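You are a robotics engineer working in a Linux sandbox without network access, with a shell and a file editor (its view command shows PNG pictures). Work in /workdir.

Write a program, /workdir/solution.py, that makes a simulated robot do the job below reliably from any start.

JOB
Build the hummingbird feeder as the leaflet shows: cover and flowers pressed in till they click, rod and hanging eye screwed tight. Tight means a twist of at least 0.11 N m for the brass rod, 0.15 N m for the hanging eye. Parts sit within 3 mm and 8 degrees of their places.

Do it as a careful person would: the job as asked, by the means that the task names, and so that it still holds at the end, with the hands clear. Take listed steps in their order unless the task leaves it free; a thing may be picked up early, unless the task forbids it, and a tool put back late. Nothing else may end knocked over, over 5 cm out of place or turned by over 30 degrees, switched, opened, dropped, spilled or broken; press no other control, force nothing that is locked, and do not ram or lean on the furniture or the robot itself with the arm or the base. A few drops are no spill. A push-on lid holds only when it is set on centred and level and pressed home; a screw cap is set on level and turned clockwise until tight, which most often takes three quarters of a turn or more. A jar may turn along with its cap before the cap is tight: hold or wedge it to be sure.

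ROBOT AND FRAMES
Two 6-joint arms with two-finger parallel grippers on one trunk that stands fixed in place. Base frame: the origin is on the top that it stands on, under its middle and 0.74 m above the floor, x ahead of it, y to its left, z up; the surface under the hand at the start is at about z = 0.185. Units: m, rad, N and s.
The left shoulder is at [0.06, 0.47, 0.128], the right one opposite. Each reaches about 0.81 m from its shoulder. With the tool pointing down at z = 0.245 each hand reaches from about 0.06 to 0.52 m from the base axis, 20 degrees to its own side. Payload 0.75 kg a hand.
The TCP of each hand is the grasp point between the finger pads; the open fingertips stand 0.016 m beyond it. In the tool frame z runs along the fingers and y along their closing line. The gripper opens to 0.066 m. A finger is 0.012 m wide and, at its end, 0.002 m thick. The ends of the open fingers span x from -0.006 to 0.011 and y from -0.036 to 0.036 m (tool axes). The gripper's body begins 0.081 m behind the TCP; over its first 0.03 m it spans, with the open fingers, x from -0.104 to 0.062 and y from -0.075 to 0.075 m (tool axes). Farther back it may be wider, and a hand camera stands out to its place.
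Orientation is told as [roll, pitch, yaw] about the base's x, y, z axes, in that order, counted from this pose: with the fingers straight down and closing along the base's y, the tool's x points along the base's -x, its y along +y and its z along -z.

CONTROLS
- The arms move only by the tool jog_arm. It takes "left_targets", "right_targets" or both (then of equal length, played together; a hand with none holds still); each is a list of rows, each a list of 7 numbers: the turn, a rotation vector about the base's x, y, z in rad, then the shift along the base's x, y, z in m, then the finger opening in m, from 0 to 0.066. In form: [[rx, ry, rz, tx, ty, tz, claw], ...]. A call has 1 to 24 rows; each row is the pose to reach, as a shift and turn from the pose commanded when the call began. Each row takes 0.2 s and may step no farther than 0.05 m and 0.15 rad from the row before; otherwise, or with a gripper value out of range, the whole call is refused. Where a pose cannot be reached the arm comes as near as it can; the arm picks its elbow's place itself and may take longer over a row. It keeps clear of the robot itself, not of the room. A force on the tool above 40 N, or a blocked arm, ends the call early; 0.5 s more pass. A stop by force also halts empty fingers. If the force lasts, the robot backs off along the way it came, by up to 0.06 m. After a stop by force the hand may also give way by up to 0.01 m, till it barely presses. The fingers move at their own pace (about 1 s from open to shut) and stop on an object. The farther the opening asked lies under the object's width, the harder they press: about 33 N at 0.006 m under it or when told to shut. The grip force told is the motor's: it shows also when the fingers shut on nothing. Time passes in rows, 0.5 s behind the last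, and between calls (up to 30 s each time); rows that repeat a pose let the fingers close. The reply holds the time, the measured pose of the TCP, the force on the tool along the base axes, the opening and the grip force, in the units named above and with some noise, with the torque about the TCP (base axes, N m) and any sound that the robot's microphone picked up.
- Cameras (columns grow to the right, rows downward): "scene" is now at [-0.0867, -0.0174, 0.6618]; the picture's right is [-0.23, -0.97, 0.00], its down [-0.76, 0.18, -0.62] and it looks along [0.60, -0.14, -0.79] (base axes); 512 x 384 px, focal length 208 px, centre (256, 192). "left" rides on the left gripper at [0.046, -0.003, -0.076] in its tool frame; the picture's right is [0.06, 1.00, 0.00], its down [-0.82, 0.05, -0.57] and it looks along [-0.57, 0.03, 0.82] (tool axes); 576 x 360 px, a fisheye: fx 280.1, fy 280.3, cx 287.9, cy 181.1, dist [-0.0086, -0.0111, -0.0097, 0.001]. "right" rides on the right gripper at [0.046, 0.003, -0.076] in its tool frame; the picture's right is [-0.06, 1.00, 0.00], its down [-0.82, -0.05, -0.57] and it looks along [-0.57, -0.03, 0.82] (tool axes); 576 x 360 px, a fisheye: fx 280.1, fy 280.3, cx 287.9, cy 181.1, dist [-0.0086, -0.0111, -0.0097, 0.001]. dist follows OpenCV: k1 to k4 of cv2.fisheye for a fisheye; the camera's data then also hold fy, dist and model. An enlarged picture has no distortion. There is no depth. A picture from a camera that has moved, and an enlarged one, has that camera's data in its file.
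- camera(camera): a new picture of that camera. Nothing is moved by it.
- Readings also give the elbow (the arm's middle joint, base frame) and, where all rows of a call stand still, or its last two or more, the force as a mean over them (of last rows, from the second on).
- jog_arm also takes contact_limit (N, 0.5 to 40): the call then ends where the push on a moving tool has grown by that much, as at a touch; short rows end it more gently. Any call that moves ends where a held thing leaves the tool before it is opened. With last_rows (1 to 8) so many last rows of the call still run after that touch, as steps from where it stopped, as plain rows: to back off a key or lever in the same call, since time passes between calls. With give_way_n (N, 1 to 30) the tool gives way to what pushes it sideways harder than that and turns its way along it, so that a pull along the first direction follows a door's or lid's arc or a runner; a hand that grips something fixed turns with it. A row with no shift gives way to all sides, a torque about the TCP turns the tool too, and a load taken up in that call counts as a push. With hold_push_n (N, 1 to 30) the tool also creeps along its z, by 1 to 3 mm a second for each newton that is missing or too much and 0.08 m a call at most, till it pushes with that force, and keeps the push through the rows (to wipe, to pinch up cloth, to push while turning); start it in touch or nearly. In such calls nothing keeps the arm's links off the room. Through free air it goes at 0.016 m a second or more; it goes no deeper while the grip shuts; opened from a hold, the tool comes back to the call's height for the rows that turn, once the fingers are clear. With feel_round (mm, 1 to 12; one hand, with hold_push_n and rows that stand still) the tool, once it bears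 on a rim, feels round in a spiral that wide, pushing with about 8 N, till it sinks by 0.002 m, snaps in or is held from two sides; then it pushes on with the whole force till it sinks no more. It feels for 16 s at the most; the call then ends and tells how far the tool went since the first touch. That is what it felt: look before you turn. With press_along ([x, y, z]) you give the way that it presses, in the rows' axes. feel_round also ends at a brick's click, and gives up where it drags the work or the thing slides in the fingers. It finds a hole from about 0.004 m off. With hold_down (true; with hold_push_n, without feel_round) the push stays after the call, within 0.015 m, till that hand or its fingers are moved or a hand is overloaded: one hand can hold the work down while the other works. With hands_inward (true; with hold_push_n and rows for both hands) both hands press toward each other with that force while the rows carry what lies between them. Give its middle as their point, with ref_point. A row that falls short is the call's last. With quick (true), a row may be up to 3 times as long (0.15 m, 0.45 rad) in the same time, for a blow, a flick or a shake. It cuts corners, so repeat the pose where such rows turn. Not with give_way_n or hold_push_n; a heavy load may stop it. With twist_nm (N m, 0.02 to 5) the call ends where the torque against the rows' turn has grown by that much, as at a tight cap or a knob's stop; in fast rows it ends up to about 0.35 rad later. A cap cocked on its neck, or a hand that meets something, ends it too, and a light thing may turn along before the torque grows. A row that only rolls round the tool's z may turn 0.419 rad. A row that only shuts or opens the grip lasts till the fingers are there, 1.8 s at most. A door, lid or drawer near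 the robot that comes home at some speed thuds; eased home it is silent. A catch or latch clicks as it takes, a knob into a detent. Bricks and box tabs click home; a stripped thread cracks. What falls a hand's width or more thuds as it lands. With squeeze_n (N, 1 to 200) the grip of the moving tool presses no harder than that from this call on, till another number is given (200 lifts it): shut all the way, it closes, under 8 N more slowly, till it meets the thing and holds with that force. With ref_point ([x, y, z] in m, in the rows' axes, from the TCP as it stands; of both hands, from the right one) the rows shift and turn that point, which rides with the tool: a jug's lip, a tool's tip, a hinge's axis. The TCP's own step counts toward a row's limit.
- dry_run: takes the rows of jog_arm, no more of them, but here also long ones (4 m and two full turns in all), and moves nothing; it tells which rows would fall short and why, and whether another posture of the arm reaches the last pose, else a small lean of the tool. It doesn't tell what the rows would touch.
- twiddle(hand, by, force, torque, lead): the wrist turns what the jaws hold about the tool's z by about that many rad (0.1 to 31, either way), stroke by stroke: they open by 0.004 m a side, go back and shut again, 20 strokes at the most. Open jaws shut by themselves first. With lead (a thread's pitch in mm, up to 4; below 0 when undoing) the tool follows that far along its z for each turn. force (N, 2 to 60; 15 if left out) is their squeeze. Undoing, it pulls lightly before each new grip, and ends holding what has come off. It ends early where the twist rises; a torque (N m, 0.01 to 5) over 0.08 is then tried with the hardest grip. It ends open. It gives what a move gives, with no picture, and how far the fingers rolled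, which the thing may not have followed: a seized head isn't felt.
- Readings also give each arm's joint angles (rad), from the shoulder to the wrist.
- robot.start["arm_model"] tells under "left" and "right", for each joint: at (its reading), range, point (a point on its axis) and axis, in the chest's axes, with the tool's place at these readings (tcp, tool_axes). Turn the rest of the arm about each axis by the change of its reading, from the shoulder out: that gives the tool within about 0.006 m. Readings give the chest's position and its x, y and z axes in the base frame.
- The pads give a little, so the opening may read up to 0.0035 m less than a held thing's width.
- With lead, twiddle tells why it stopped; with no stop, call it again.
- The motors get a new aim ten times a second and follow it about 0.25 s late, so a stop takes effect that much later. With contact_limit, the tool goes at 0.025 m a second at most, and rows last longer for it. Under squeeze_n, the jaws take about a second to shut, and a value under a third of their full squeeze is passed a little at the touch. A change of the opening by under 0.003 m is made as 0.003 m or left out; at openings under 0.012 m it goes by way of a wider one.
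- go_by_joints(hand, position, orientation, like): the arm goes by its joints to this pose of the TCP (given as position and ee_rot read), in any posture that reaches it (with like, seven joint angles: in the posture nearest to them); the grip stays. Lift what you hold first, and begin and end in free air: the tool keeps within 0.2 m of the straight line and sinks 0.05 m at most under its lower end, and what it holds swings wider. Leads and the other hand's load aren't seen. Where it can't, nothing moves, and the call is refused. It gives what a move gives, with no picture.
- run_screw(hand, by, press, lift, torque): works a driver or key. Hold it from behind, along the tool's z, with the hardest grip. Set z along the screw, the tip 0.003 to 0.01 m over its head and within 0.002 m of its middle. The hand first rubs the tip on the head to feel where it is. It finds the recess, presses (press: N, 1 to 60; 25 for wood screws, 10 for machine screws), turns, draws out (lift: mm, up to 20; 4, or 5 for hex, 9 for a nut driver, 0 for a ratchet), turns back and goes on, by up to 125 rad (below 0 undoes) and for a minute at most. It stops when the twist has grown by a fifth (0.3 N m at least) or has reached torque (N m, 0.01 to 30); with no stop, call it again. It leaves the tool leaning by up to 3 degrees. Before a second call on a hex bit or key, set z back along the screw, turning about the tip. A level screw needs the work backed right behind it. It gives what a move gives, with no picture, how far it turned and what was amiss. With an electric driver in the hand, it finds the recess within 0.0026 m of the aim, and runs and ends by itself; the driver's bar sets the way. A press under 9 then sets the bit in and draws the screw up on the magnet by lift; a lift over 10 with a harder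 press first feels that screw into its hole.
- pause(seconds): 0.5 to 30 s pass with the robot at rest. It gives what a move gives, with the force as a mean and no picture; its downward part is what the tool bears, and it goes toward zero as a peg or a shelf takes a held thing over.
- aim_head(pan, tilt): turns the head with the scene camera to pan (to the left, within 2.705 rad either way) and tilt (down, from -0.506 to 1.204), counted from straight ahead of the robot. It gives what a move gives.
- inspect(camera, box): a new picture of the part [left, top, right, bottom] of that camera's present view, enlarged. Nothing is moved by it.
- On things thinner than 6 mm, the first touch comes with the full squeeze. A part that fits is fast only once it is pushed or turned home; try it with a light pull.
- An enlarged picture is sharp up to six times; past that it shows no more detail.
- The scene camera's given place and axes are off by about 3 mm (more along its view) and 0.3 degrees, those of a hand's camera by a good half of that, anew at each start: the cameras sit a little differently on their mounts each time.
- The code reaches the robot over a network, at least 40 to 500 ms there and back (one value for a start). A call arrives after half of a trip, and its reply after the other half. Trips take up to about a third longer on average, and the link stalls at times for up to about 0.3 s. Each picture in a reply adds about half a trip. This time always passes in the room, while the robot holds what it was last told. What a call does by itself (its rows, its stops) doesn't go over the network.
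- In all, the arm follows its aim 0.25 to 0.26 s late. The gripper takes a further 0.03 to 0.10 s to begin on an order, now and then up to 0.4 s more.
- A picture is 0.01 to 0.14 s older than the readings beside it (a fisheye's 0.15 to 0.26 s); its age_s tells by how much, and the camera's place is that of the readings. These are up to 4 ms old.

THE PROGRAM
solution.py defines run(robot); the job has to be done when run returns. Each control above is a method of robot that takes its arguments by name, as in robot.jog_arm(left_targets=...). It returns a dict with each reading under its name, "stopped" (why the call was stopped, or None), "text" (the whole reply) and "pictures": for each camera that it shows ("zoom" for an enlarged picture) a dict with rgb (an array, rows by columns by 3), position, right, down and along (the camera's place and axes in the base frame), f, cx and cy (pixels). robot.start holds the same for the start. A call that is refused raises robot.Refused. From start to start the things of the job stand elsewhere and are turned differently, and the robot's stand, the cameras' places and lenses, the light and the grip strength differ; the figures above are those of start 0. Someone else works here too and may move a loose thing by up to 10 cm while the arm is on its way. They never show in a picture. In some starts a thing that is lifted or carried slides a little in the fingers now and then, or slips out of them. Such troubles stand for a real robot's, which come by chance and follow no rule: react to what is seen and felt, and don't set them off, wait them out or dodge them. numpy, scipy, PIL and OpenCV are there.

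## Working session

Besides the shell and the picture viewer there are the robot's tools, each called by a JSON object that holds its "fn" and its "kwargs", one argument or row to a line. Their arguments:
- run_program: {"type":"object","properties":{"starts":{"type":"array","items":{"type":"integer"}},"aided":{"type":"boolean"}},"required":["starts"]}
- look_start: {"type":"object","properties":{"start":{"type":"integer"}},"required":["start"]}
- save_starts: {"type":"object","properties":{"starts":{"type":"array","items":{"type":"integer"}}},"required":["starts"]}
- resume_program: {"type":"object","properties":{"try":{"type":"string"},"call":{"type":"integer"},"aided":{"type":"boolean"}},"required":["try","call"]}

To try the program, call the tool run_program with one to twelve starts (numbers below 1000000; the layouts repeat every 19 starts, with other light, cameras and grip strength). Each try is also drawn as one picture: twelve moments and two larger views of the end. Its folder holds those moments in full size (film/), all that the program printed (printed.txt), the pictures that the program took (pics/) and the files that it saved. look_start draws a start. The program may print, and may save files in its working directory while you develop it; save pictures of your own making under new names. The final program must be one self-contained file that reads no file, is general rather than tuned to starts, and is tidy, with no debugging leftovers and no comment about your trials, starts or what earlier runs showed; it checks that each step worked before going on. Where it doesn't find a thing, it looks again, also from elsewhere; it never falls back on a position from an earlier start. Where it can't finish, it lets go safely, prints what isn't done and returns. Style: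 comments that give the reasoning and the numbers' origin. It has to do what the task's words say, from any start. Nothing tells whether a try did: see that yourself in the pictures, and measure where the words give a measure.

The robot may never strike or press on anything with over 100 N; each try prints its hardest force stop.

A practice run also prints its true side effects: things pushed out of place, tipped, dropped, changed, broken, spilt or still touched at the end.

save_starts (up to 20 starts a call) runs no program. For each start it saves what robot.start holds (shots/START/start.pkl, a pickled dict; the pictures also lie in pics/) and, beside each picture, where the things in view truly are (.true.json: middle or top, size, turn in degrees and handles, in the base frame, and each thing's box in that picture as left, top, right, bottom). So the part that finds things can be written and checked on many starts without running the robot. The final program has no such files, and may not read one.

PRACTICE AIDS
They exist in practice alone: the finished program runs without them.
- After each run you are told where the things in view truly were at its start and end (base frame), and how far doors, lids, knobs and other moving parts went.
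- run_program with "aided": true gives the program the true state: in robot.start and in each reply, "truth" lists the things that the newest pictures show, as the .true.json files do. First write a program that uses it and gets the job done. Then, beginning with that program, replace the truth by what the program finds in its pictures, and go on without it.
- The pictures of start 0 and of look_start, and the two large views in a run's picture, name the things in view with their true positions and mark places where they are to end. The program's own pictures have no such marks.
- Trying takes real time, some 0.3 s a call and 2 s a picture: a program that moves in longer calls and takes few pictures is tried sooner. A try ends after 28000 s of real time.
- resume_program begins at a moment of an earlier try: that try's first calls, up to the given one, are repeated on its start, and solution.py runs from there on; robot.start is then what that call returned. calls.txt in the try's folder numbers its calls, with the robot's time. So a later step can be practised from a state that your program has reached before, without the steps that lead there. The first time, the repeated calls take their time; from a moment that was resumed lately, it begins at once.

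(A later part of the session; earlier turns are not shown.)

{"fn": "run_program", "kwargs": {
  "starts": [1,9,4],
  "aided": true
}}

```text
start 1: the program crashed; ended at 750 s after 469 calls; force stops 0; side effects: none; picture: runs/034_start1/film.png
truly, at the start (base frame, m): nectar basin middle [0.478, 0.047, 0.033], turned 71.0 degrees; perch ring middle [0.408, -0.211, 0.02], turned 91.0 degrees; ant moat cup middle [0.573, -0.149, 0.018], turned 91.0 degrees; feeder cover middle [0.427, 0.292, 0.02], turned 86.0 degrees; flower port middle [0.582, 0.222, 0.019], turned 86.0 degrees; flower port middle [0.586, 0.282, 0.019], turned 86.0 degrees; flower port middle [0.493, 0.394, 0.017], turned -99.0 degrees; brass rod middle [0.577, -0.221, 0.057], turned 91.0 degrees; hanging eye middle [0.577, -0.281, 0.029], turned 91.0 degrees; breakfast plate middle [0.255, -0.73, 0.196], turned 180.0 degrees; berry bowl middle [0.295, -0.935, 0.208], turned 180.0 degrees; feeder leaflet middle [0.18, 0.04, 0.133], turned 90.0 degrees; flower tray middle [0.466, 0.29, 0.009], turned 86.0 degrees
truly, at the end (base frame, m): nectar basin middle [0.422, -0.199, 0.038], turned 31.0 degrees; perch ring middle [0.423, -0.2, 0.026], turned 81.0 degrees; ant moat cup middle [0.423, -0.199, 0.146], turned 102.0 degrees; feeder cover middle [0.422, -0.199, 0.048], turned 70.0 degrees; flower port middle [0.467, -0.216, 0.049], turned 30.0 degrees; flower port middle [0.414, -0.152, 0.049], turned 8.0 degrees; flower port middle [0.385, -0.23, 0.049], turned 169.0 degrees; brass rod middle [0.422, -0.199, 0.115], turned 94.0 degrees; hanging eye middle [0.554, -0.149, 0.016], turned -116.0 degrees; flower tray middle [0.466, 0.29, 0.009], turned 86.0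 degrees; breakfast plate middle [0.255, -0.73, 0.196], turned 180.0 degrees; feeder leaflet middle [0.18, 0.04, 0.133], turned 90.0 degrees; perch tray middle [0.46, -0.21, 0.007], turned 91.0 degrees
0.8  192.2] [-0.2  0.3] F [13.  9.  9.] Tz 0.02 roll 0.135 w 20.7 | 428 -194 165 y27.0 t11 | 423 -199 6 y31.0 t0
   439 sink r tilt2 [ 426.6 -200.1  191.7] [1.2 1.3] F [16. 10. 12.] Tz 0.04 roll 0.138 w 20.7 | 429 -193 165 y27.0 t10 | 423 -199 4 y31.0 t0
   444 sink r tilt4 [ 429.3 -197.3  188.4] [2.5 2.6] F [8. 6. 5.] Tz -0.03 roll 0.142 w 20.7 | 436 -188 161 y23.0 t29 | 423 -199 6 y31.0 t0
   444 lower r tilt4 [ 429.3 -197.3  188.4] [2.5 2.6] F [8. 6. 5.] Tz -0.03 roll 0.142 w 20.7 | 436 -188 161 y23.0 t29 | 423 -199 6 y31.0 t0
   [446] jog_arm  ['heard: thud']
== 12 at call 446
## 13 screw the eye tight call 446 t 719.9
 [448] measure cover by right m0.84 s0.82 at [ 423.9 -205.    36.8] moved [-0.4 -0.4  0. ] [-0.1  0.2  0. ]
Trying to screw the eye tight: the fingers didn't shut on the hanging eye.
!! recover hanging eye call 453
Traceback (most recent call last):
  File "solution.py", line 1512, in run
    test(restore(robot))
    ~~~~^^^^^^^^^^^^^^^^
  File "solution.py", line 1546, in test
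    job.work()
    ~~~~~~~~^^
  File "solution.py", line 1104, in work
    self.recover(getattr(trouble, "lost", None))
    ~~~~~~~~~~~~^^^^^^^^^^^^^^^^^^^^^^^^^^^^^^^^
  File "solution.py", line 1553, in recover
    _recover(self, lost)
    ~~~~~~~~^^^^^^^^^^^^
  File "solution.py", line 1403, in recover
    self.search_by_hands()
    ~~~~~~~~~~~~~~~~~~~~^^
  File "solution.py", line 929, in search_by_hands
    self.search(views, fallen=True)
    ~~~~~~~~~~~^^^^^^^^^^^^^^^^^^^^
  File "solution.py", line 905, in search
    for sight in scan(shape, picture, middle, reach, guesses, others, len(alike) + 1)]
                 ~~~~^^^^^^^^^^^^^^^^^^^^^^^^^^^^^^^^^^^^^^^^^^^^^^^^^^^^^^^^^^^^^^^^
  File "solution.py", line 447, in scan
    sights.append(locate(shape, picture, place, 4, picture.doubt(place, 5), others))
                  ~~~~~~^^^^^^^^^^^^^^^^^^^^^^^^^^^^^^^^^^^^^^^^^^^^^^^^^^^^^^^^^^^
  File "solution.py", line 1462, in locate
    s = _locate(shape, picture, guess, reach, doubt, *a, **k)
  File "solution.py", line 424, in locate
    starts = [hunt(shape, picture, spins(shape, place), 3, others, keep=1)[0][1] for place in starts]
              ~~~~~~~~~~~~~~~~~~~~~~~~~~~~~~~~~~~~~~~~~~~~~~~~~~~~~~~~~~~~^^^
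IndexError: list index out of range

start 9: the program crashed; ended at 134 s after 78 calls; force stops 0; side effects: none; picture: runs/034_start9/film.png
truly, at the start (base frame, m): nectar basin middle [0.564, 0.014, 0.033], turned -180.0 degrees; perch ring middle [0.41, -0.254, 0.02], turned 89.0 degrees; ant moat cup middle [0.576, -0.197, 0.018], turned 89.0 degrees; feeder cover middle [0.432, 0.267, 0.02], turned 93.0 degrees; flower port middle [0.595, 0.216, 0.019], turned 93.0 degrees; flower port middle [0.592, 0.276, 0.019], turned 93.0 degrees; flower port middle [0.586, 0.403, 0.01], turned 11.0 degrees; brass rod middle [0.578, -0.269, 0.057], turned 89.0 degrees; hanging eye middle [0.577, -0.329, 0.029], turned 89.0 degrees; breakfast plate middle [0.255, -0.73, 0.196], turned 180.0 degrees; berry bowl middle [0.295, -0.935, 0.208], turned 180.0 degrees; flower tray middle [0.472, 0.269, 0.009], turned 93.0 degrees; feeder leaflet middle [0.179, 0.052, 0.133], turned 90.0 degrees
truly, at the end (base frame, m): nectar basin middle [0.564, 0.014, 0.033], turned -180.0 degrees; perch ring middle [0.41, -0.254, 0.02], turned 89.0 degrees; ant moat cup middle [0.576, -0.197, 0.018], turned 89.0 degrees; feeder cover middle [0.432, 0.267, 0.02], turned 93.0 degrees; flower port middle [0.595, 0.216, 0.019], turned 93.0 degrees; flower port middle [0.592, 0.276, 0.019], turned 93.0 degrees; flower port middle [0.586, 0.403, 0.01], turned 11.0 degrees; brass rod middle [0.578, -0.269, 0.057], turned 89.0 degrees; hanging eye middle [0.577, -0.329, 0.029], turned 89.0 degrees; perch tray middle [0.46, -0.255, 0.007], turned 89.0 degrees; flower tray middle [0.472, 0.269, 0.009], turned 93.0 degrees; feeder leaflet middle [0.179, 0.052, 0.133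], turned 90.0 degrees
## 0 find the parts call 0 t 0.0
== 0 at call 11
## 1 calibrate the arms call 11 t 7.2
 [13] measure perch ring by right m0.92 s0.82 at [ 405.4 -240.9    5.3] moved [-2.1 12.   3.7] [ 3.1  0.8 -0.8]
 [14] measure perch ring by right m0.92 s0.82 at [ 407.3 -251.7    3.9] moved [-0.  -0.1  0.1] [ 0.1  0.1 -0. ]
 [17] measure cover by left m0.93 s0.94 at [433.8 271.4   3.3] moved [6.  1.4 1.7] [ 2.2 -0.1  0.9]
 [18] measure cover by left m0.93 s0.94 at [434.9 267.1   4.8] moved [0.2 0.4 0.4] [ 0.  -0.   0.1]
Trying to calibrate the arms: can't find the flower.
!! recover None call 33
Trying to calibrate the arms: can't find the flower.
!! recover None call 57
Traceback (most recent call last):
  File "solution.py", line 1512, in run
    test(restore(robot))
    ~~~~^^^^^^^^^^^^^^^^
  File "solution.py", line 1546, in test
    job.work()
    ~~~~~~~~^^
  File "solution.py", line 1104, in work
    self.recover(getattr(trouble, "lost", None))
    ~~~~~~~~~~~~^^^^^^^^^^^^^^^^^^^^^^^^^^^^^^^^
  File "solution.py", line 1553, in recover
    _recover(self, lost)
    ~~~~~~~~^^^^^^^^^^^^
  File "solution.py", line 1403, in recover
    self.search_by_hands()
    ~~~~~~~~~~~~~~~~~~~~^^
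  File "solution.py", line 928, in search_by_hands
    self.search(views[-1:])
    ~~~~~~~~~~~^^^^^^^^^^^^
  File "solution.py", line 905, in search
    for sight in scan(shape, picture, middle, reach, guesses, others, len(alike) + 1)]
                 ~~~~^^^^^^^^^^^^^^^^^^^^^^^^^^^^^^^^^^^^^^^^^^^^^^^^^^^^^^^^^^^^^^^^
  File "solution.py", line 447, in scan
    sights.append(locate(shape, picture, place, 4, picture.doubt(place, 5), others))
                  ~~~~~~^^^^^^^^^^^^^^^^^^^^^^^^^^^^^^^^^^^^^^^^^^^^^^^^^^^^^^^^^^^
  File "solution.py", line 1462, in locate
    s = _locate(shape, picture, guess, reach, doubt, *a, **k)
  File "solution.py", line 424, in locate
    starts = [hunt(shape, picture, spins(shape, place), 3, others, keep=1)[0][1] for place in starts]
              ~~~~~~~~~~~~~~~~~~~~~~~~~~~~~~~~~~~~~~~~~~~~~~~~~~~~~~~~~~~~^^^
IndexError: list index out of range

start 4: the program ran to its end; ended at 302 s after 195 calls; force stops 0; side effects: none; picture: runs/034_start4/film.png
truly, at the start (base frame, m): nectar basin middle [0.172, 0.009, 0.033], turned -4.0 degrees; perch ring middle [0.018, -0.215, 0.02], turned 91.0 degrees; ant moat cup middle [0.182, -0.151, 0.018], turned 91.0 degrees; feeder cover middle [0.027, 0.245, 0.02], turned 91.0 degrees; flower port middle [0.188, 0.188, 0.019], turned 91.0 degrees; flower port middle [0.187, 0.248, 0.019], turned 91.0 degrees; flower port middle [0.214, 0.341, 0.017], turned 87.0 degrees; brass rod middle [0.187, -0.223, 0.057], turned 91.0 degrees; hanging eye middle [0.188, -0.283, 0.029], turned 91.0 degrees; perch tray middle [0.068, -0.213, 0.007], turned 91.0 degrees; flower tray middle [0.067, 0.245, 0.009], turned 91.0 degrees
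truly, at the end (base frame, m): nectar basin middle [0.172, 0.007, 0.033], turned -4.0 degrees; perch ring middle [0.173, 0.008, 0.021], turned 66.0 degrees; ant moat cup middle [0.182, -0.151, 0.018], turned 91.0 degrees; feeder cover middle [0.172, 0.007, 0.043], turned 68.0 degrees; flower port middle [0.217, -0.011, 0.044], turned 88.0 degrees; flower port middle [0.204, 0.22, 0.017], turned -31.0 degrees; flower port middle [0.212, 0.344, 0.017], turned 87.0 degrees; brass rod middle [0.187, -0.223, 0.057], turned 91.0 degrees; hanging eye middle [0.188, -0.283, 0.029], turned 91.0 degrees; flower tray middle [0.066, 0.247, 0.009], turned 92.0 degrees; perch tray middle [0.068, -0.213, 0.007], turned 91.0 degrees
s in a flower call 102 t 152.5
 [104] measure flower by left m0.82 s1.00 at [181.4 250.7   9.6] moved [-4.4  1.7  6.2] [-0.6  0.2  2.3]
 [106] measure flower by left m0.92 s1.00 at [184.3 250.   10.8] moved [ 2.9 -0.7  1.1] [-0.1  0.  -0.1]
   110 grasp l tilt0 [184.3 249.9  38.7] [ 0.1 -0.1] F [-0.  1.  7.] Tz 0.04 roll -0.060 w 27.5
 [112] measure flower by left m0.86 s0.87 at [184.7 251.8  38.4] moved [ 1.2 -0.3 -0.6] [-0.2  0.4 -0.3]
 [114] measure flower by left m0.90 s0.86 at [159.9  57.3  59.2] moved [0.2 0.3 0.3] [ 0.3 -0.7  0.7]
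 [114] measure cover by left m0.87 s0.35 at [171.6   7.5  30.2] moved [ 2.4 -0.7  0.9] [ 0.  -0.  -0.4]
   120 bring l tilt1 [162.6  54.9  76.2] [-0.9  0.1] F [-5. 14. -2.] Tz 0.01 roll 0.087 w 27.5 | 172 8 0 y-4.0 t0
   125 sink l tilt1 [164.2  53.   73.7] [-0.3 -1.1] F [ 2. -5. 13.] Tz 0.04 roll 0.081 w 27.5 | 172 8 0 y-4.0 t0
   130 sink l tilt3 [165.2  49.9  73.4] [ 0.1 -2.5] F [-0. -2. 11.] Tz 0.0 roll 0.079 w 27.5 | 172 8 0 y-4.0 t0
   135 sink l tilt4 [166.4  46.4  73.5] [ 0.9 -4.1] F [ 0. -5. 12.] Tz -0.02 roll 0.078 w 27.5 | 172 7 0 y-4.0 t0
   140 sink l tilt6 [168.2  40.6  72.6] [ 1.4 -6.2] F [ 2. -8. 14.] Tz 0.01 roll 0.074 w 27.5 | 172 7 0 y-4.0 t0
Trying to press in a flower: the flower doesn't go down.
!! recover None call 141
 [145] measure flower by left m0.30 s0.85 at [181.9 247.3  45.2] moved [-2.2  0.6  0.9] [-0.6  5.1 -3.6]
## 6 press in a flower call 154 t 231.9
 [156] measure flower by left m0.21 s1.00 at [204.2 229.1   1.8] moved [ 7.3 13.3 -1. ] [-0.2 -0.1  2.2]
Trying to press in a flower: the flower isn't where it should be.
!! recover flower call 156
## 6 press in a flower call 165 t 249.3
 [167] measure flower by left m0.30 s1.00 at [202.4 224.7  -1.6] moved [ 5.4  8.6 -3.8] [-0.3 -1.  -1.3]
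Trying to press in a flower: the flower isn't where it should be.
!! recover flower call 167
## 6 press in a flower call 176 t 266.7
 [178] measure flower by left m0.26 s1.00 at [201.5 228.2   0.4] moved [ 4.6 12.6 -2.6] [-0.7 -0.  -1.8]
Trying to press in a flower: the flower isn't where it should be.
!! recover flower call 178
## 6 press in a flower call 187 t 284.4
 [189] measure flower by left m0.25 s1.01 at [201.  229.5   1.1] moved [ 4.  13.8 -1.9] [-0.4 -0.1 -3.4]
Trying to press in a flower: the flower isn't where it should be.
Not done: press in a flower; press in a flower; bring the feeder under a hand; set the rod on; screw the rod tight; put on the moat cup; set the eye on; screw the eye tight.
```

```bash
cd /workdir && ls && wc -l src/*.py
```

```text
build.py
d1.py
d2.py
d3.py
d4.py
d5.py
dev.py
e1.py
e2.py
e3.py
e4.py
e5.py
e6.py
f1.py
f2.py
f3.py
f4.py
fit0.py
kin0.py
lg.py
lib0.py
pics
runs
sh.py
shots
solution.py
src
start0
tmp
   92 src/a_core.py
  356 src/b_vision.py
  269 src/c_arm.py
  343 src/d_bench.py
  103 src/debug.py
  358 src/e_job.py
   33 src/full.py
   19 src/t1.py
   41 src/t2.py
   17 src/t3.py
   29 src/t4.py
   21 src/t5.py
   24 src/t6.py
   21 src/t7.py
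   16 src/t8.py
   13 src/t_noise.py
   21 src/t_servo.py
   17 src/t_survey.py
 1793 total
```

```bash
cd /workdir && cat src/a_core.py src/b_vision.py
```

```text
import itertools

import cv2
import numpy as np
from scipy.spatial import ConvexHull
from scipy.spatial.transform import Rotation

# ----------------------------------------------------------------------------------------------
# Poses: 4 x 4 matrices in the base frame. Lengths are millimetres; only the calls use metres.
# ----------------------------------------------------------------------------------------------

UP = np.array([0.0, 0.0, 1.0])
FINGERS_DOWN = np.diag([-1.0, 1.0, -1.0])
DEG = np.pi / 180


class Trouble(Exception):
    """A step did not work as it should. lost is a part that has to be sought again."""

    def __init__(self, text, lost=None):
        super().__init__(text)
        self.lost = lost


def norm(v):
    return float(np.linalg.norm(v))


def unit(v):
    return v / (np.linalg.norm(v, axis=-1, keepdims=True) + 1e-12)


def turn(vector):
    return Rotation.from_rotvec(vector).as_matrix()


def turn_between(a, b):
    """The least rotation vector that takes the unit vector a to b."""
    return unit(np.cross(a, b)) * np.arccos(np.clip(a @ b, -1, 1))


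def pose(place=(0, 0, 0), axes=np.eye(3)):
    result = np.eye(4)
    result[:3, :3], result[:3, 3] = axes, place
    return result


def inverse(a):
    return pose(-a[:3, :3].T @ a[:3, 3], a[:3, :3].T)


def carry(a, points):
    return np.asarray(points, float) @ a[:3, :3].T + a[:3, 3]


def shifted(a, by):
    return pose(a[:3, 3] + by, a[:3, :3])


def turned(a, vector, about):
    return pose(about + turn(vector) @ (a[:3, 3] - about), turn(vector) @ a[:3, :3])


def difference(a, b):
    """The shift and the rotation vector that lead from pose a to pose b."""
    return b[:3, 3] - a[:3, 3], Rotation.from_matrix(b[:3, :3] @ a[:3, :3].T).as_rotvec()


def between(a, b, share):
    shift, vector = difference(a, b)
    return pose(a[:3, 3] + share * shift, turn(share * vector) @ a[:3, :3])


def lean_of(a):
    """The angle between a part's axis and the vertical."""
    return float(np.arccos(np.clip(a[2, 2], -1, 1)))


def upright(a):
    """The same place and heading, with the axis set vertical."""
    return turned(a, turn_between(a[:3, 2], UP), a[:3, 3])


def tool_axes(heading, tilt):
    """The tool with its fingers tilted from straight down toward the heading, camera behind."""
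    return Rotation.from_euler("ZY", [heading, -tilt]).as_matrix() @ FINGERS_DOWN


def camera_pose(data):
    return pose(1000 * np.asarray(data["position"], float),
                Rotation.from_matrix(np.array([data["right"], data["down"], data["along"]]).T).as_matrix())


# ----------------------------------------------------------------------------------------------
# The parts, as edges to look for and as solids that hide edges. A part's origin is the middle
# of its foot, its z runs up its axis.
# ----------------------------------------------------------------------------------------------


def circle(radius, z, x=0.0, y=0.0, middle=0.0, span=2 * np.pi):
    """Points of a level circle or arc, each with its tangent."""
    count = int(min(90, 10 + 1.6 * radius) * span / (2 * np.pi)) + 1
    a = middle + span * ((np.arange(count) + 0.5) / count - 0.5)
    return np.c_[x + radius * np.cos(a), y + radius * np.sin(a), z + 0 * a, -np.sin(a), np.cos(a), 0 * a]


def line(start, end, count):
    start, end = np.array(start, float), np.array(end, float)
    return np.c_[np.linspace(start, end, count), np.tile(unit(end - start), (count, 1))]


def around(radius, count):
    return [(radius * np.cos(a), radius * np.sin(a)) for a in 2 * np.pi * np.arange(count) / count]


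class Shape:
    """creases: fixed edges. sides: upright cylinders (radius, bottom, top, x, y). wires: (middle
    line, radius). tubes: solids (inner, outer, bottom, top, x, y). spin: the turn after which
    the part looks the same, 0 for a round one."""

    def __init__(self, name, colour, creases, sides=(), wires=(), tubes=(), spin=0.0):
        self.name, self.colour, self.wires, self.spin = name, colour, wires, spin
        self.creases = np.vstack(creases)
        self.sides = [(*side, 0.0, 0.0)[:5] for side in sides]
        self.tubes = [(*tube, 0.0, 0.0)[:6] for tube in tubes]
        self.points = points = self.edges(np.array([1e3, 0, 1e3]))[:, :3]
        self.height = points[:, 2].max()
        self.radius = np.linalg.norm(points[:, :2], axis=1).max()
        self.middle = np.array([0, 0, self.height / 2])
        self.hull = np.array([(x, y, z) for x, y in around(1.04 * self.radius, 12) for z in (0, self.height)])
        self.size = np.linalg.norm(points - self.middle, axis=1).max()

    def edges(self, eye):
        """The creases and the outlines as they show from the eye, in the part's frame."""
        found = [self.creases]
        for radius, bottom, top, x, y in self.sides:
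            toward = np.arctan2(eye[1] - y, eye[0] - x)
            half = np.arccos(min(1.0, radius / (np.hypot(eye[0] - x, eye[1] - y) + 1e-9)))
            for a in (toward - half, toward + half):
                foot = (x + radius * np.cos(a), y + radius * np.sin(a))
                found.append(line((*foot, bottom + 0.7), (*foot, top - 0.7), int(3 + (top - bottom) / 3)))
        for middle, radius in self.wires:
            across = radius * unit(np.cross(middle[:, 3:], middle[:, :3] - eye))
            found += [middle + np.c_[side * across, 0 * across] for side in (1, -1)]
        return np.vstack(found)

    def hides(self, points, eye):
        """Which points have one of the tubes, shrunk by 0.3 mm, between them and the eye."""
        way, hidden = eye - points, np.zeros(len(points), bool)
        flat = (way[:, :2] ** 2).sum(1) + 1e-9
        rise = np.where(abs(way[:, 2]) < 1e-6, 1e-6, way[:, 2])
        for inner, outer, bottom, top, x, y in self.tubes:
            start = points[:, :2] - (x, y)
            nearest = -(start * way[:, :2]).sum(1) / flat
            miss = (start ** 2).sum(1) / flat - nearest ** 2
            within = np.sqrt(np.maximum((outer - 0.3) ** 2 / flat - miss, 0))
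            bore = np.sqrt(np.maximum((inner + 0.3) ** 2 / flat - miss, 0)) * (inner > 0)
            a, b = (bottom + 0.3 - points[:, 2]) / rise, (top - 0.3 - points[:, 2]) / rise
            enter = np.maximum(np.maximum(np.minimum(a, b), nearest - within), 0)
            leave = np.minimum(np.minimum(np.maximum(a, b), nearest + within), 1)
            hidden |= (leave > enter) & ~((enter > nearest - bore) & (leave < nearest + bore))
        return hidden


class Group:
    """Parts that are fast to one another, seen as one shape in the frame of the first."""

    def __init__(self, members):
        self.members, first = members, members[0][0]
        self.name, self.colour, self.spin = first.name, None, first.spin
        self.radius, self.middle, self.size = first.radius, first.middle, first.size

    def edges(self, eye):
        found = [(local, shape.edges(carry(inverse(local), eye))) for shape, local in self.members]
        return np.vstack([np.c_[carry(local, edges[:, :3]), edges[:, 3:] @ local[:3, :3].T] for local, edges in found])

    def hides(self, points, eye):
        return np.any([shape.hides(carry(inverse(local), points), carry(inverse(local), eye))
                       for shape, local in self.members], axis=0)


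class Block:
    """A convex body, such as a piece of a gripper."""

    def __init__(self, corners, margin=0.0):
        hull = ConvexHull(corners)
        self.corners = corners[hull.vertices]
        self.faces = np.unique(hull.equations.round(6), axis=0) - [0, 0, 0, margin]

    def gap(self, points):
        """The distance to the nearest point; beside an edge it is reckoned a little short."""
        return (points @ self.faces[:, :3].T + self.faces[:, 3]).max(1).min(initial=1e3)

    def hides(self, points, eye):
        start = points @ self.faces[:, :3].T + self.faces[:, 3]
        slope = (eye - points) @ self.faces[:, :3].T
        share = -start / np.where(abs(slope) < 1e-9, 1e-9, slope)
        return np.where(slope < 0, share, 0).max(1).clip(0) < np.where(slope >= 0, share, 1).min(1).clip(None, 1)


def gripper_blocks(width, margin=0.0):
    """Both fingers, each widening from 12 x 2 mm at its end to 55 x 19 mm, and the body."""
    sections = (16, (-4, 8), (0, 2)), (-45, (-22, 33), (2, 21)), (-75, (-22, 28), (2, 21))
    fingers = [[(x, side * (width / 2 + y), z) for z, xs, ys in sections for x in xs for y in ys] for side in (1, -1)]
    body = list(itertools.product((-104, 62), (-75, 75), (-81, -180)))
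    return [Block(np.array(corners, float), margin) for corners in (*fingers, body)]


# The sizes are measured in enlarged pictures from the hand cameras.
PORTS = around(48, 3)
BASIN = Shape("basin", None,
              [circle(68.6, 36.6), circle(66.4, 36.6), circle(76, 4.8), circle(76, 6.7), circle(70, 6.7),
               circle(8, 4.6), circle(2.1, 65), circle(3, 58.2)],
              sides=[(8, 6, 55), (3, 58, 64), (70, 8, 34)], tubes=[(70, 76, 4.8, 6.7), (0, 3, 58, 64.3)])
RING = Shape("perch ring", "red", [circle(radius, z) for radius in (71.2, 75) for z in (0, 13.3)],
             wires=[(circle(96.1, 25.5), 2.95)] + [(line((*a, 11), (*b, 22), 8), 2.5)
                                                  for a, b in zip(around(78, 4), around(92, 4))],
             tubes=[(71.2, 75, 0, 13.3), (94, 98.2, 23.5, 27.5)], spin=np.pi / 2)
COVER = Shape("cover", "red",
              [circle(74, 0), circle(74, 12), circle(17, 12), circle(17, 30), circle(8.6, 30)]
              + [circle(radius, 14, *port) for port in PORTS for radius in (11, 6.1)],
              sides=[(17, 12, 30), (74, 0, 12)], tubes=[(8.6, 74, 0, 12), (8.6, 17, 11, 30)], spin=2 * np.pi / 3)
FLOWER = Shape("flower", "yellow",
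               [circle(1.6, 19.7), circle(3.5, 0)]
               + [circle(radius, z, x, y, np.arctan2(y, x), 2.2)
                  for radius, out, z in ((6.3, 7.7, 13.2), (6.5, 8, 22), (5.45, 6.5, 23)) for x, y in around(out, 6)],
               sides=[(4.5, 1, 10)] + [(6.4, 15, 21, *petal) for petal in around(7.9, 6)],
               tubes=[(8, 12.5, 18, 22), (0, 9, 13, 19.8), (0, 4.5, 1, 14)]
               + [(0, 6.55, 13, 19.8, *petal) for petal in around(7.7, 6)], spin=np.pi / 3)
ROD = Shape("brass rod", "brass",
            [circle(10.7, 0), circle(9.4, 19), circle(4, 19), circle(9, 66.5), circle(9, 69.7), circle(3, 69.7),
             circle(3, 94), circle(2, 103)],
            sides=[(10.8, 0, 18), (4, 19, 66.5), (3, 69.7, 94)],
            tubes=[(0, 10.7, 0, 18), (0, 4, 0, 67), (0, 9, 66.5, 69.7), (0, 3, 0, 102)])
MOAT = Shape("moat cup", "red", [circle(24, 0), circle(24, 23), circle(21.1, 23), circle(7, 26), circle(3.55, 26)],
             sides=[(24, 0, 23), (7, 5, 26)], tubes=[(21.1, 24, 0, 23), (3.55, 24, 0, 3), (3.55, 7, 0, 26)])
EYE = Shape("hanging eye", "brass", [circle(10.7, 0), circle(9.2, 16)], sides=[(10.8, 0, 15)],
            wires=[(circle(12.8, 0)[:, [0, 2, 1, 3, 5, 4]] + [0, 0, 30.1, 0, 0, 0], 2.15)],
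            tubes=[(0, 10.7, 0, 15)], spin=np.pi)


# ----------------------------------------------------------------------------------------------
# Seeing: a part's pose is the one at which its edges lie on the picture's edges.
# ----------------------------------------------------------------------------------------------


def colour_mask(rgb, colour):
    """By ratios, and loosely, as the colour cast varies: wood may pass for yellow."""
    red, green, blue = cv2.GaussianBlur(rgb.astype(np.float32), (0, 0), 0.8).transpose(2, 0, 1) + 1
    is_red = (green < 0.62 * red) & (green - blue < 0.4 * (red - green)) & (red > 40)
    is_yellow = (blue < 0.66 * green) & (green - blue > 0.5 * (red - green)) & (red > 50)
    # Brass mirrors the red parts beside it.
    return {"red": is_red, "yellow": is_yellow, "brass": is_yellow | (blue < 0.55 * red) & (red > 30)}[colour]


class Picture:
    """An enlarged picture, which has no distortion."""

    def __init__(self, data, arm, screens):
        self.rgb, self.arm, self.screens = np.asarray(data["rgb"]), arm, screens
        self.focal, self.centre = data["f"], np.array([data["cx"], data["cy"]]) - 0.5
        self.smooth = cv2.GaussianBlur(self.rgb.astype(np.float32), (0, 0), 0.8)
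        self.given = camera_pose(data)
        self.fields = {}
        if arm:
            self.joints = arm.backward(self.given @ inverse(arm.mount))

    @property
    def tool(self):
        return self.arm.forward(self.joints + self.arm.offset)

    @property
    def pose(self):
        return self.tool @ self.arm.mount if self.arm else self.given

    def doubt(self, place, across):
        """How far a resting part may seem off its place: across, in height (mm), in lean (rad)."""
        lean = 0.005
        if self.arm:
            rates = self.arm.rates(self.joints)[3:5]
            lean += np.sqrt(np.trace(rates @ np.linalg.solve(self.arm.certainty, rates.T)))
        return across, 3 + 100 * lean, lean + 0.15 * (lean_of(place) > 0.1)

    def pixels(self, points):
        """Where points of the camera's frame show."""
        return self.focal * points[..., :2] / np.maximum(points[..., 2:], 1.0) + self.centre

    def holds(self, pixels):
        return np.all((pixels > 3) & (pixels < np.array(self.rgb.shape[1::-1]) - 4), axis=-1)

    def outline(self, shape, local, screens):
        """The unhidden edge points of a part at a pose in the camera's frame: the points in
        that frame, their pixels and the normals there."""
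        eye = inverse(local)[:3, 3]
        edges = shape.edges(eye)
        edges = edges[~shape.hides(edges[:, :3], eye)]
        points = carry(local, edges[:, :3])
        seen = np.ones(len(points), bool)
        for screen, into in screens:
            seen &= ~screen.hides(carry(into, points), into[:3, 3])
        points, tangents = points[seen], edges[seen, 3:] @ local[:3, :3].T
        pixels = self.pixels(points)
        along = unit(self.pixels(points + 0.05 * tangents) - pixels)
        return points, pixels, np.c_[-along[:, 1], along[:, 0]]

    def field(self, colour, blur):
        """The edges' directions as doubled angles, of length 1 where the edge is clear. Clutter
        cancels out in them. Only edges beside the colour count."""
        key = colour, round(blur, 1)
        if key not in self.fields:
            dx, dy = (cv2.Sobel(self.smooth, -1, *order) / 8 for order in ((1, 0), (0, 1)))
            xx, yy, xy = (cv2.GaussianBlur(v.sum(2), (0, 0), 1.0) for v in (dx * dx, dy * dy, dx * dy))
            field = np.dstack([xx - yy, 2 * xy]) / (xx + yy + 12)[..., None]
            if colour:
                field *= cv2.dilate(colour_mask(self.rgb, colour).astype(np.uint8), np.ones((7, 7)))[..., None]
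            self.fields[key] = cv2.GaussianBlur(field, (0, 0), blur)
        return self.fields[key]

    def edge_offsets(self, pixels, normals, reach):
        """How far along each normal the edge lies, or nan. From afar it isn't clear which edge
        is the right one, so all pull alike."""
        steps = np.arange(-reach - 1, reach + 1.01, 0.5)
        profile = 0
        for aside in (-1.5, 0, 1.5):
            at = (pixels + aside * normals[:, ::-1] * (-1, 1))[:, None] + normals[:, None] * steps[:, None]
            profile += cv2.remap(self.smooth, at.astype(np.float32), None, cv2.INTER_LINEAR,
                                 borderMode=cv2.BORDER_REPLICATE) / 3
        slope = np.linalg.norm(profile[:, 2:] - profile[:, :-2], axis=2)
        before, here, after, steps = slope[:, :-2], slope[:, 1:-1], slope[:, 2:], steps[2:-2]
        merit = ((here >= after) & (here > before) & (here > 2.5)) * np.sqrt(here.clip(0, 15))
        merit = merit * np.exp(-2 * (steps / (reach + 1)) ** 2)
        if reach > 3:
            return np.where(merit.any(1), merit @ steps / (merit.sum(1) + 1e-9), np.nan)
        best = np.arange(len(pixels)), merit.argmax(1)
        nudge = 0.25 * (before - after)[best] / np.minimum((before - 2 * here + after)[best], -1e-6)
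        return np.where(merit[best] > 0, steps[best[1]] + nudge, np.nan)


class Sight:
    """A part as one picture shows it. match is the share of its unhidden edge that was found."""

    def __init__(self, shape, picture, local, spread, match, shown):
        self.shape, self.picture, self.local = shape, picture, local
        self.spread, self.match, self.shown = spread, match, shown

    @property
    def pose(self):
        return self.picture.pose @ self.local


def screens_in(picture, others):
    """What may hide a part, each with the step from the camera's frame into its own."""
    camera = picture.pose
    return picture.screens + [(shape, inverse(place) @ camera) for shape, place in others]


def fit(shape, picture, guess, doubt, others=(), start=None):
    """Gauss-Newton steps from a guess, with edges sought ever nearer, from 12 pixels to 2.
    doubt holds how far the guess may be off: across, in height (mm) and in lean (rad)."""
    camera, screens = picture.pose, screens_in(picture, others)
    weights = 1 / np.array([doubt[0], doubt[0], doubt[1], doubt[2], doubt[2], doubt[2]]) ** 2
    prior = np.diag(weights)
    prior[3:, 3:] += np.outer(guess[:3, 2], guess[:3, 2]) * (10 - weights[5])
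    now, normal = guess if start is None else start, prior
    for reach in np.r_[np.geomspace(12, 2, 14), 2]:
        points, pixels, normals = picture.outline(shape, inverse(camera) @ now, screens)
        inside = picture.holds(pixels)
        if inside.sum() < 12:
            return Sight(shape, picture, inverse(camera) @ now, np.linalg.inv(prior), 0.0, 0.0)
        points, pixels, normals = points[inside], pixels[inside], normals[inside]
        offsets = picture.edge_offsets(pixels, normals, round(reach))
        found, offsets = ~np.isnan(offsets), np.nan_to_num(offsets)
        rates = np.c_[picture.focal * normals, -((pixels - picture.centre) * normals).sum(1)] / points[:, 2:]
        rates = rates @ camera[:3, :3].T
        rates = np.c_[rates, np.cross(carry(camera, points) - now[:3, 3], rates)]
        trust = found / (1 + (offsets / (0.3 * reach)) ** 2) ** 2 / (0.3 * reach) ** 2
        normal = prior + rates.T @ (trust[:, None] * rates)
        step = np.linalg.solve(normal, rates.T @ (trust * offsets) + prior @ np.concatenate(difference(now, guess)))
        now = pose(now[:3, 3] + step[:3], turn(step[3:]) @ now[:3, :3])
    # An edge counts as found within a pixel, or within the 0.15 mm to which the sizes are known.
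    good = found & (abs(offsets) < max(1.0, 0.15 * picture.focal / points[:, 2].mean()))
    field = picture.field(shape.colour, 0.5)[tuple(np.round(pixels[:, ::-1]).astype(int).T)]
    good &= (field * doubled(normals)).sum(1) > 0.1
    whole = len(picture.outline(shape, inverse(camera) @ now, [])[0])
    return Sight(shape, picture, inverse(camera) @ now, np.linalg.inv(normal), good.mean(), len(good) / whole)


def doubled(normals):
    return np.c_[normals[:, 0] ** 2 - normals[:, 1] ** 2, 2 * normals[:, 0] * normals[:, 1]]


def spins(shape, guess):
    """The guess, spun about its axis in steps that move the part's rim by about 4 mm."""
    count = int(np.clip(shape.spin * shape.radius / 4, 1, 20))
    return [guess @ pose(axes=turn(UP * a)) for a in shape.spin * (np.arange(count) - count // 2) / count]


def hunt(shape, picture, guesses, reach, others=(), keep=3):
    """Slides each guess over a level square of that reach, and gives the poses whose edges
    agree best with the picture's."""
    camera, screens, ranked = picture.pose, screens_in(picture, others), []
    scale = picture.focal / max(carry(inverse(camera), guesses[0][:3, 3])[2], 30)
    step = max(reach / 14, 2 / scale)
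    field = picture.field(shape.colour, max(1.0, 0.6 * step * scale))
    ticks = step * np.arange(-round(reach / step), round(reach / step) + 1)
    shifts = np.array([(x, y, 0) for x in ticks for y in ticks])
    for guess in guesses:
        points, _, normals = picture.outline(shape, inverse(camera) @ guess, screens)
        if len(points) < 12:
            continue
        pixels = picture.pixels(points + (shifts @ camera[:3, :3])[:, None])
        met = cv2.remap(field, pixels.astype(np.float32), None, cv2.INTER_LINEAR)
        scores = (met * doubled(normals)).sum((1, 2)) / (len(points) + 30)
        grid = scores.reshape(len(ticks), -1).astype(np.float32)
        peaks = np.flatnonzero(grid >= cv2.dilate(grid, np.ones((3, 3))))
        ranked += [(scores[i], shifted(guess, shifts[i])) for i in peaks[np.argsort(-scores[peaks])[:keep]]]
    return sorted(ranked, key=lambda entry: -entry[0])[:keep]


def locate(shape, picture, guess, reach, doubt, others=(), any_spin=True):
    """The best sight of a part within reach of the guess."""
    starts = [place for _, place in hunt(shape, picture, [guess], reach, others, keep=2)]
    if any_spin and shape.spin and starts:
        starts = [hunt(shape, picture, spins(shape, place), 3, others, keep=1)[0][1] for place in starts]
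    best, guess = max(((fit(shape, picture, place, doubt, others), place) for place in [guess] + starts),
                      key=lambda pair: pair[0].match)
    # A fit can catch on a neighbouring edge. Other leans and distances may free it.
    for axis, sign in itertools.product(range(3), (1, -1)):
        if 0.35 < best.match < 0.8 and doubt[2] > 0.012:
            middle = carry(best.pose, shape.middle)
            start = (turned(best.pose, sign * doubt[2] * np.eye(3)[axis], middle) if axis < 2
                     else shifted(best.pose, sign * doubt[1] * unit(middle - picture.pose[:3, 3])))
            best = max(best, fit(shape, picture, guess, doubt, others, start), key=lambda sight: sight.match)
    return best


def scan(shape, picture, middle, reach, guesses, others, keep):
    """Seeks a part all over a square of the table, lying as one of the guesses at the origin."""
    ticks = 80 * np.arange(-(reach // 80), reach // 80 + 1)
    into, ranked = inverse(picture.pose), []
    for x, y in itertools.product(middle[0] + ticks, middle[1] + ticks):
        if np.all(abs(picture.pixels(carry(into, (x, y, 0))) / picture.rgb.shape[1::-1] - 0.5) < 0.6):
            ranked += hunt(shape, picture, [shifted(guess, (x, y, 0)) for guess in guesses], 42, keep=2)
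    sights = []
    for _, place in sorted(ranked, key=lambda entry: -entry[0]):
        if len(sights) < keep and all(norm(place[:2, 3] - s.pose[:2, 3]) > 15 for s in sights):
            sights.append(locate(shape, picture, place, 4, picture.doubt(place, 5), others))
    return sorted(sights, key=lambda s: -s.match)
```

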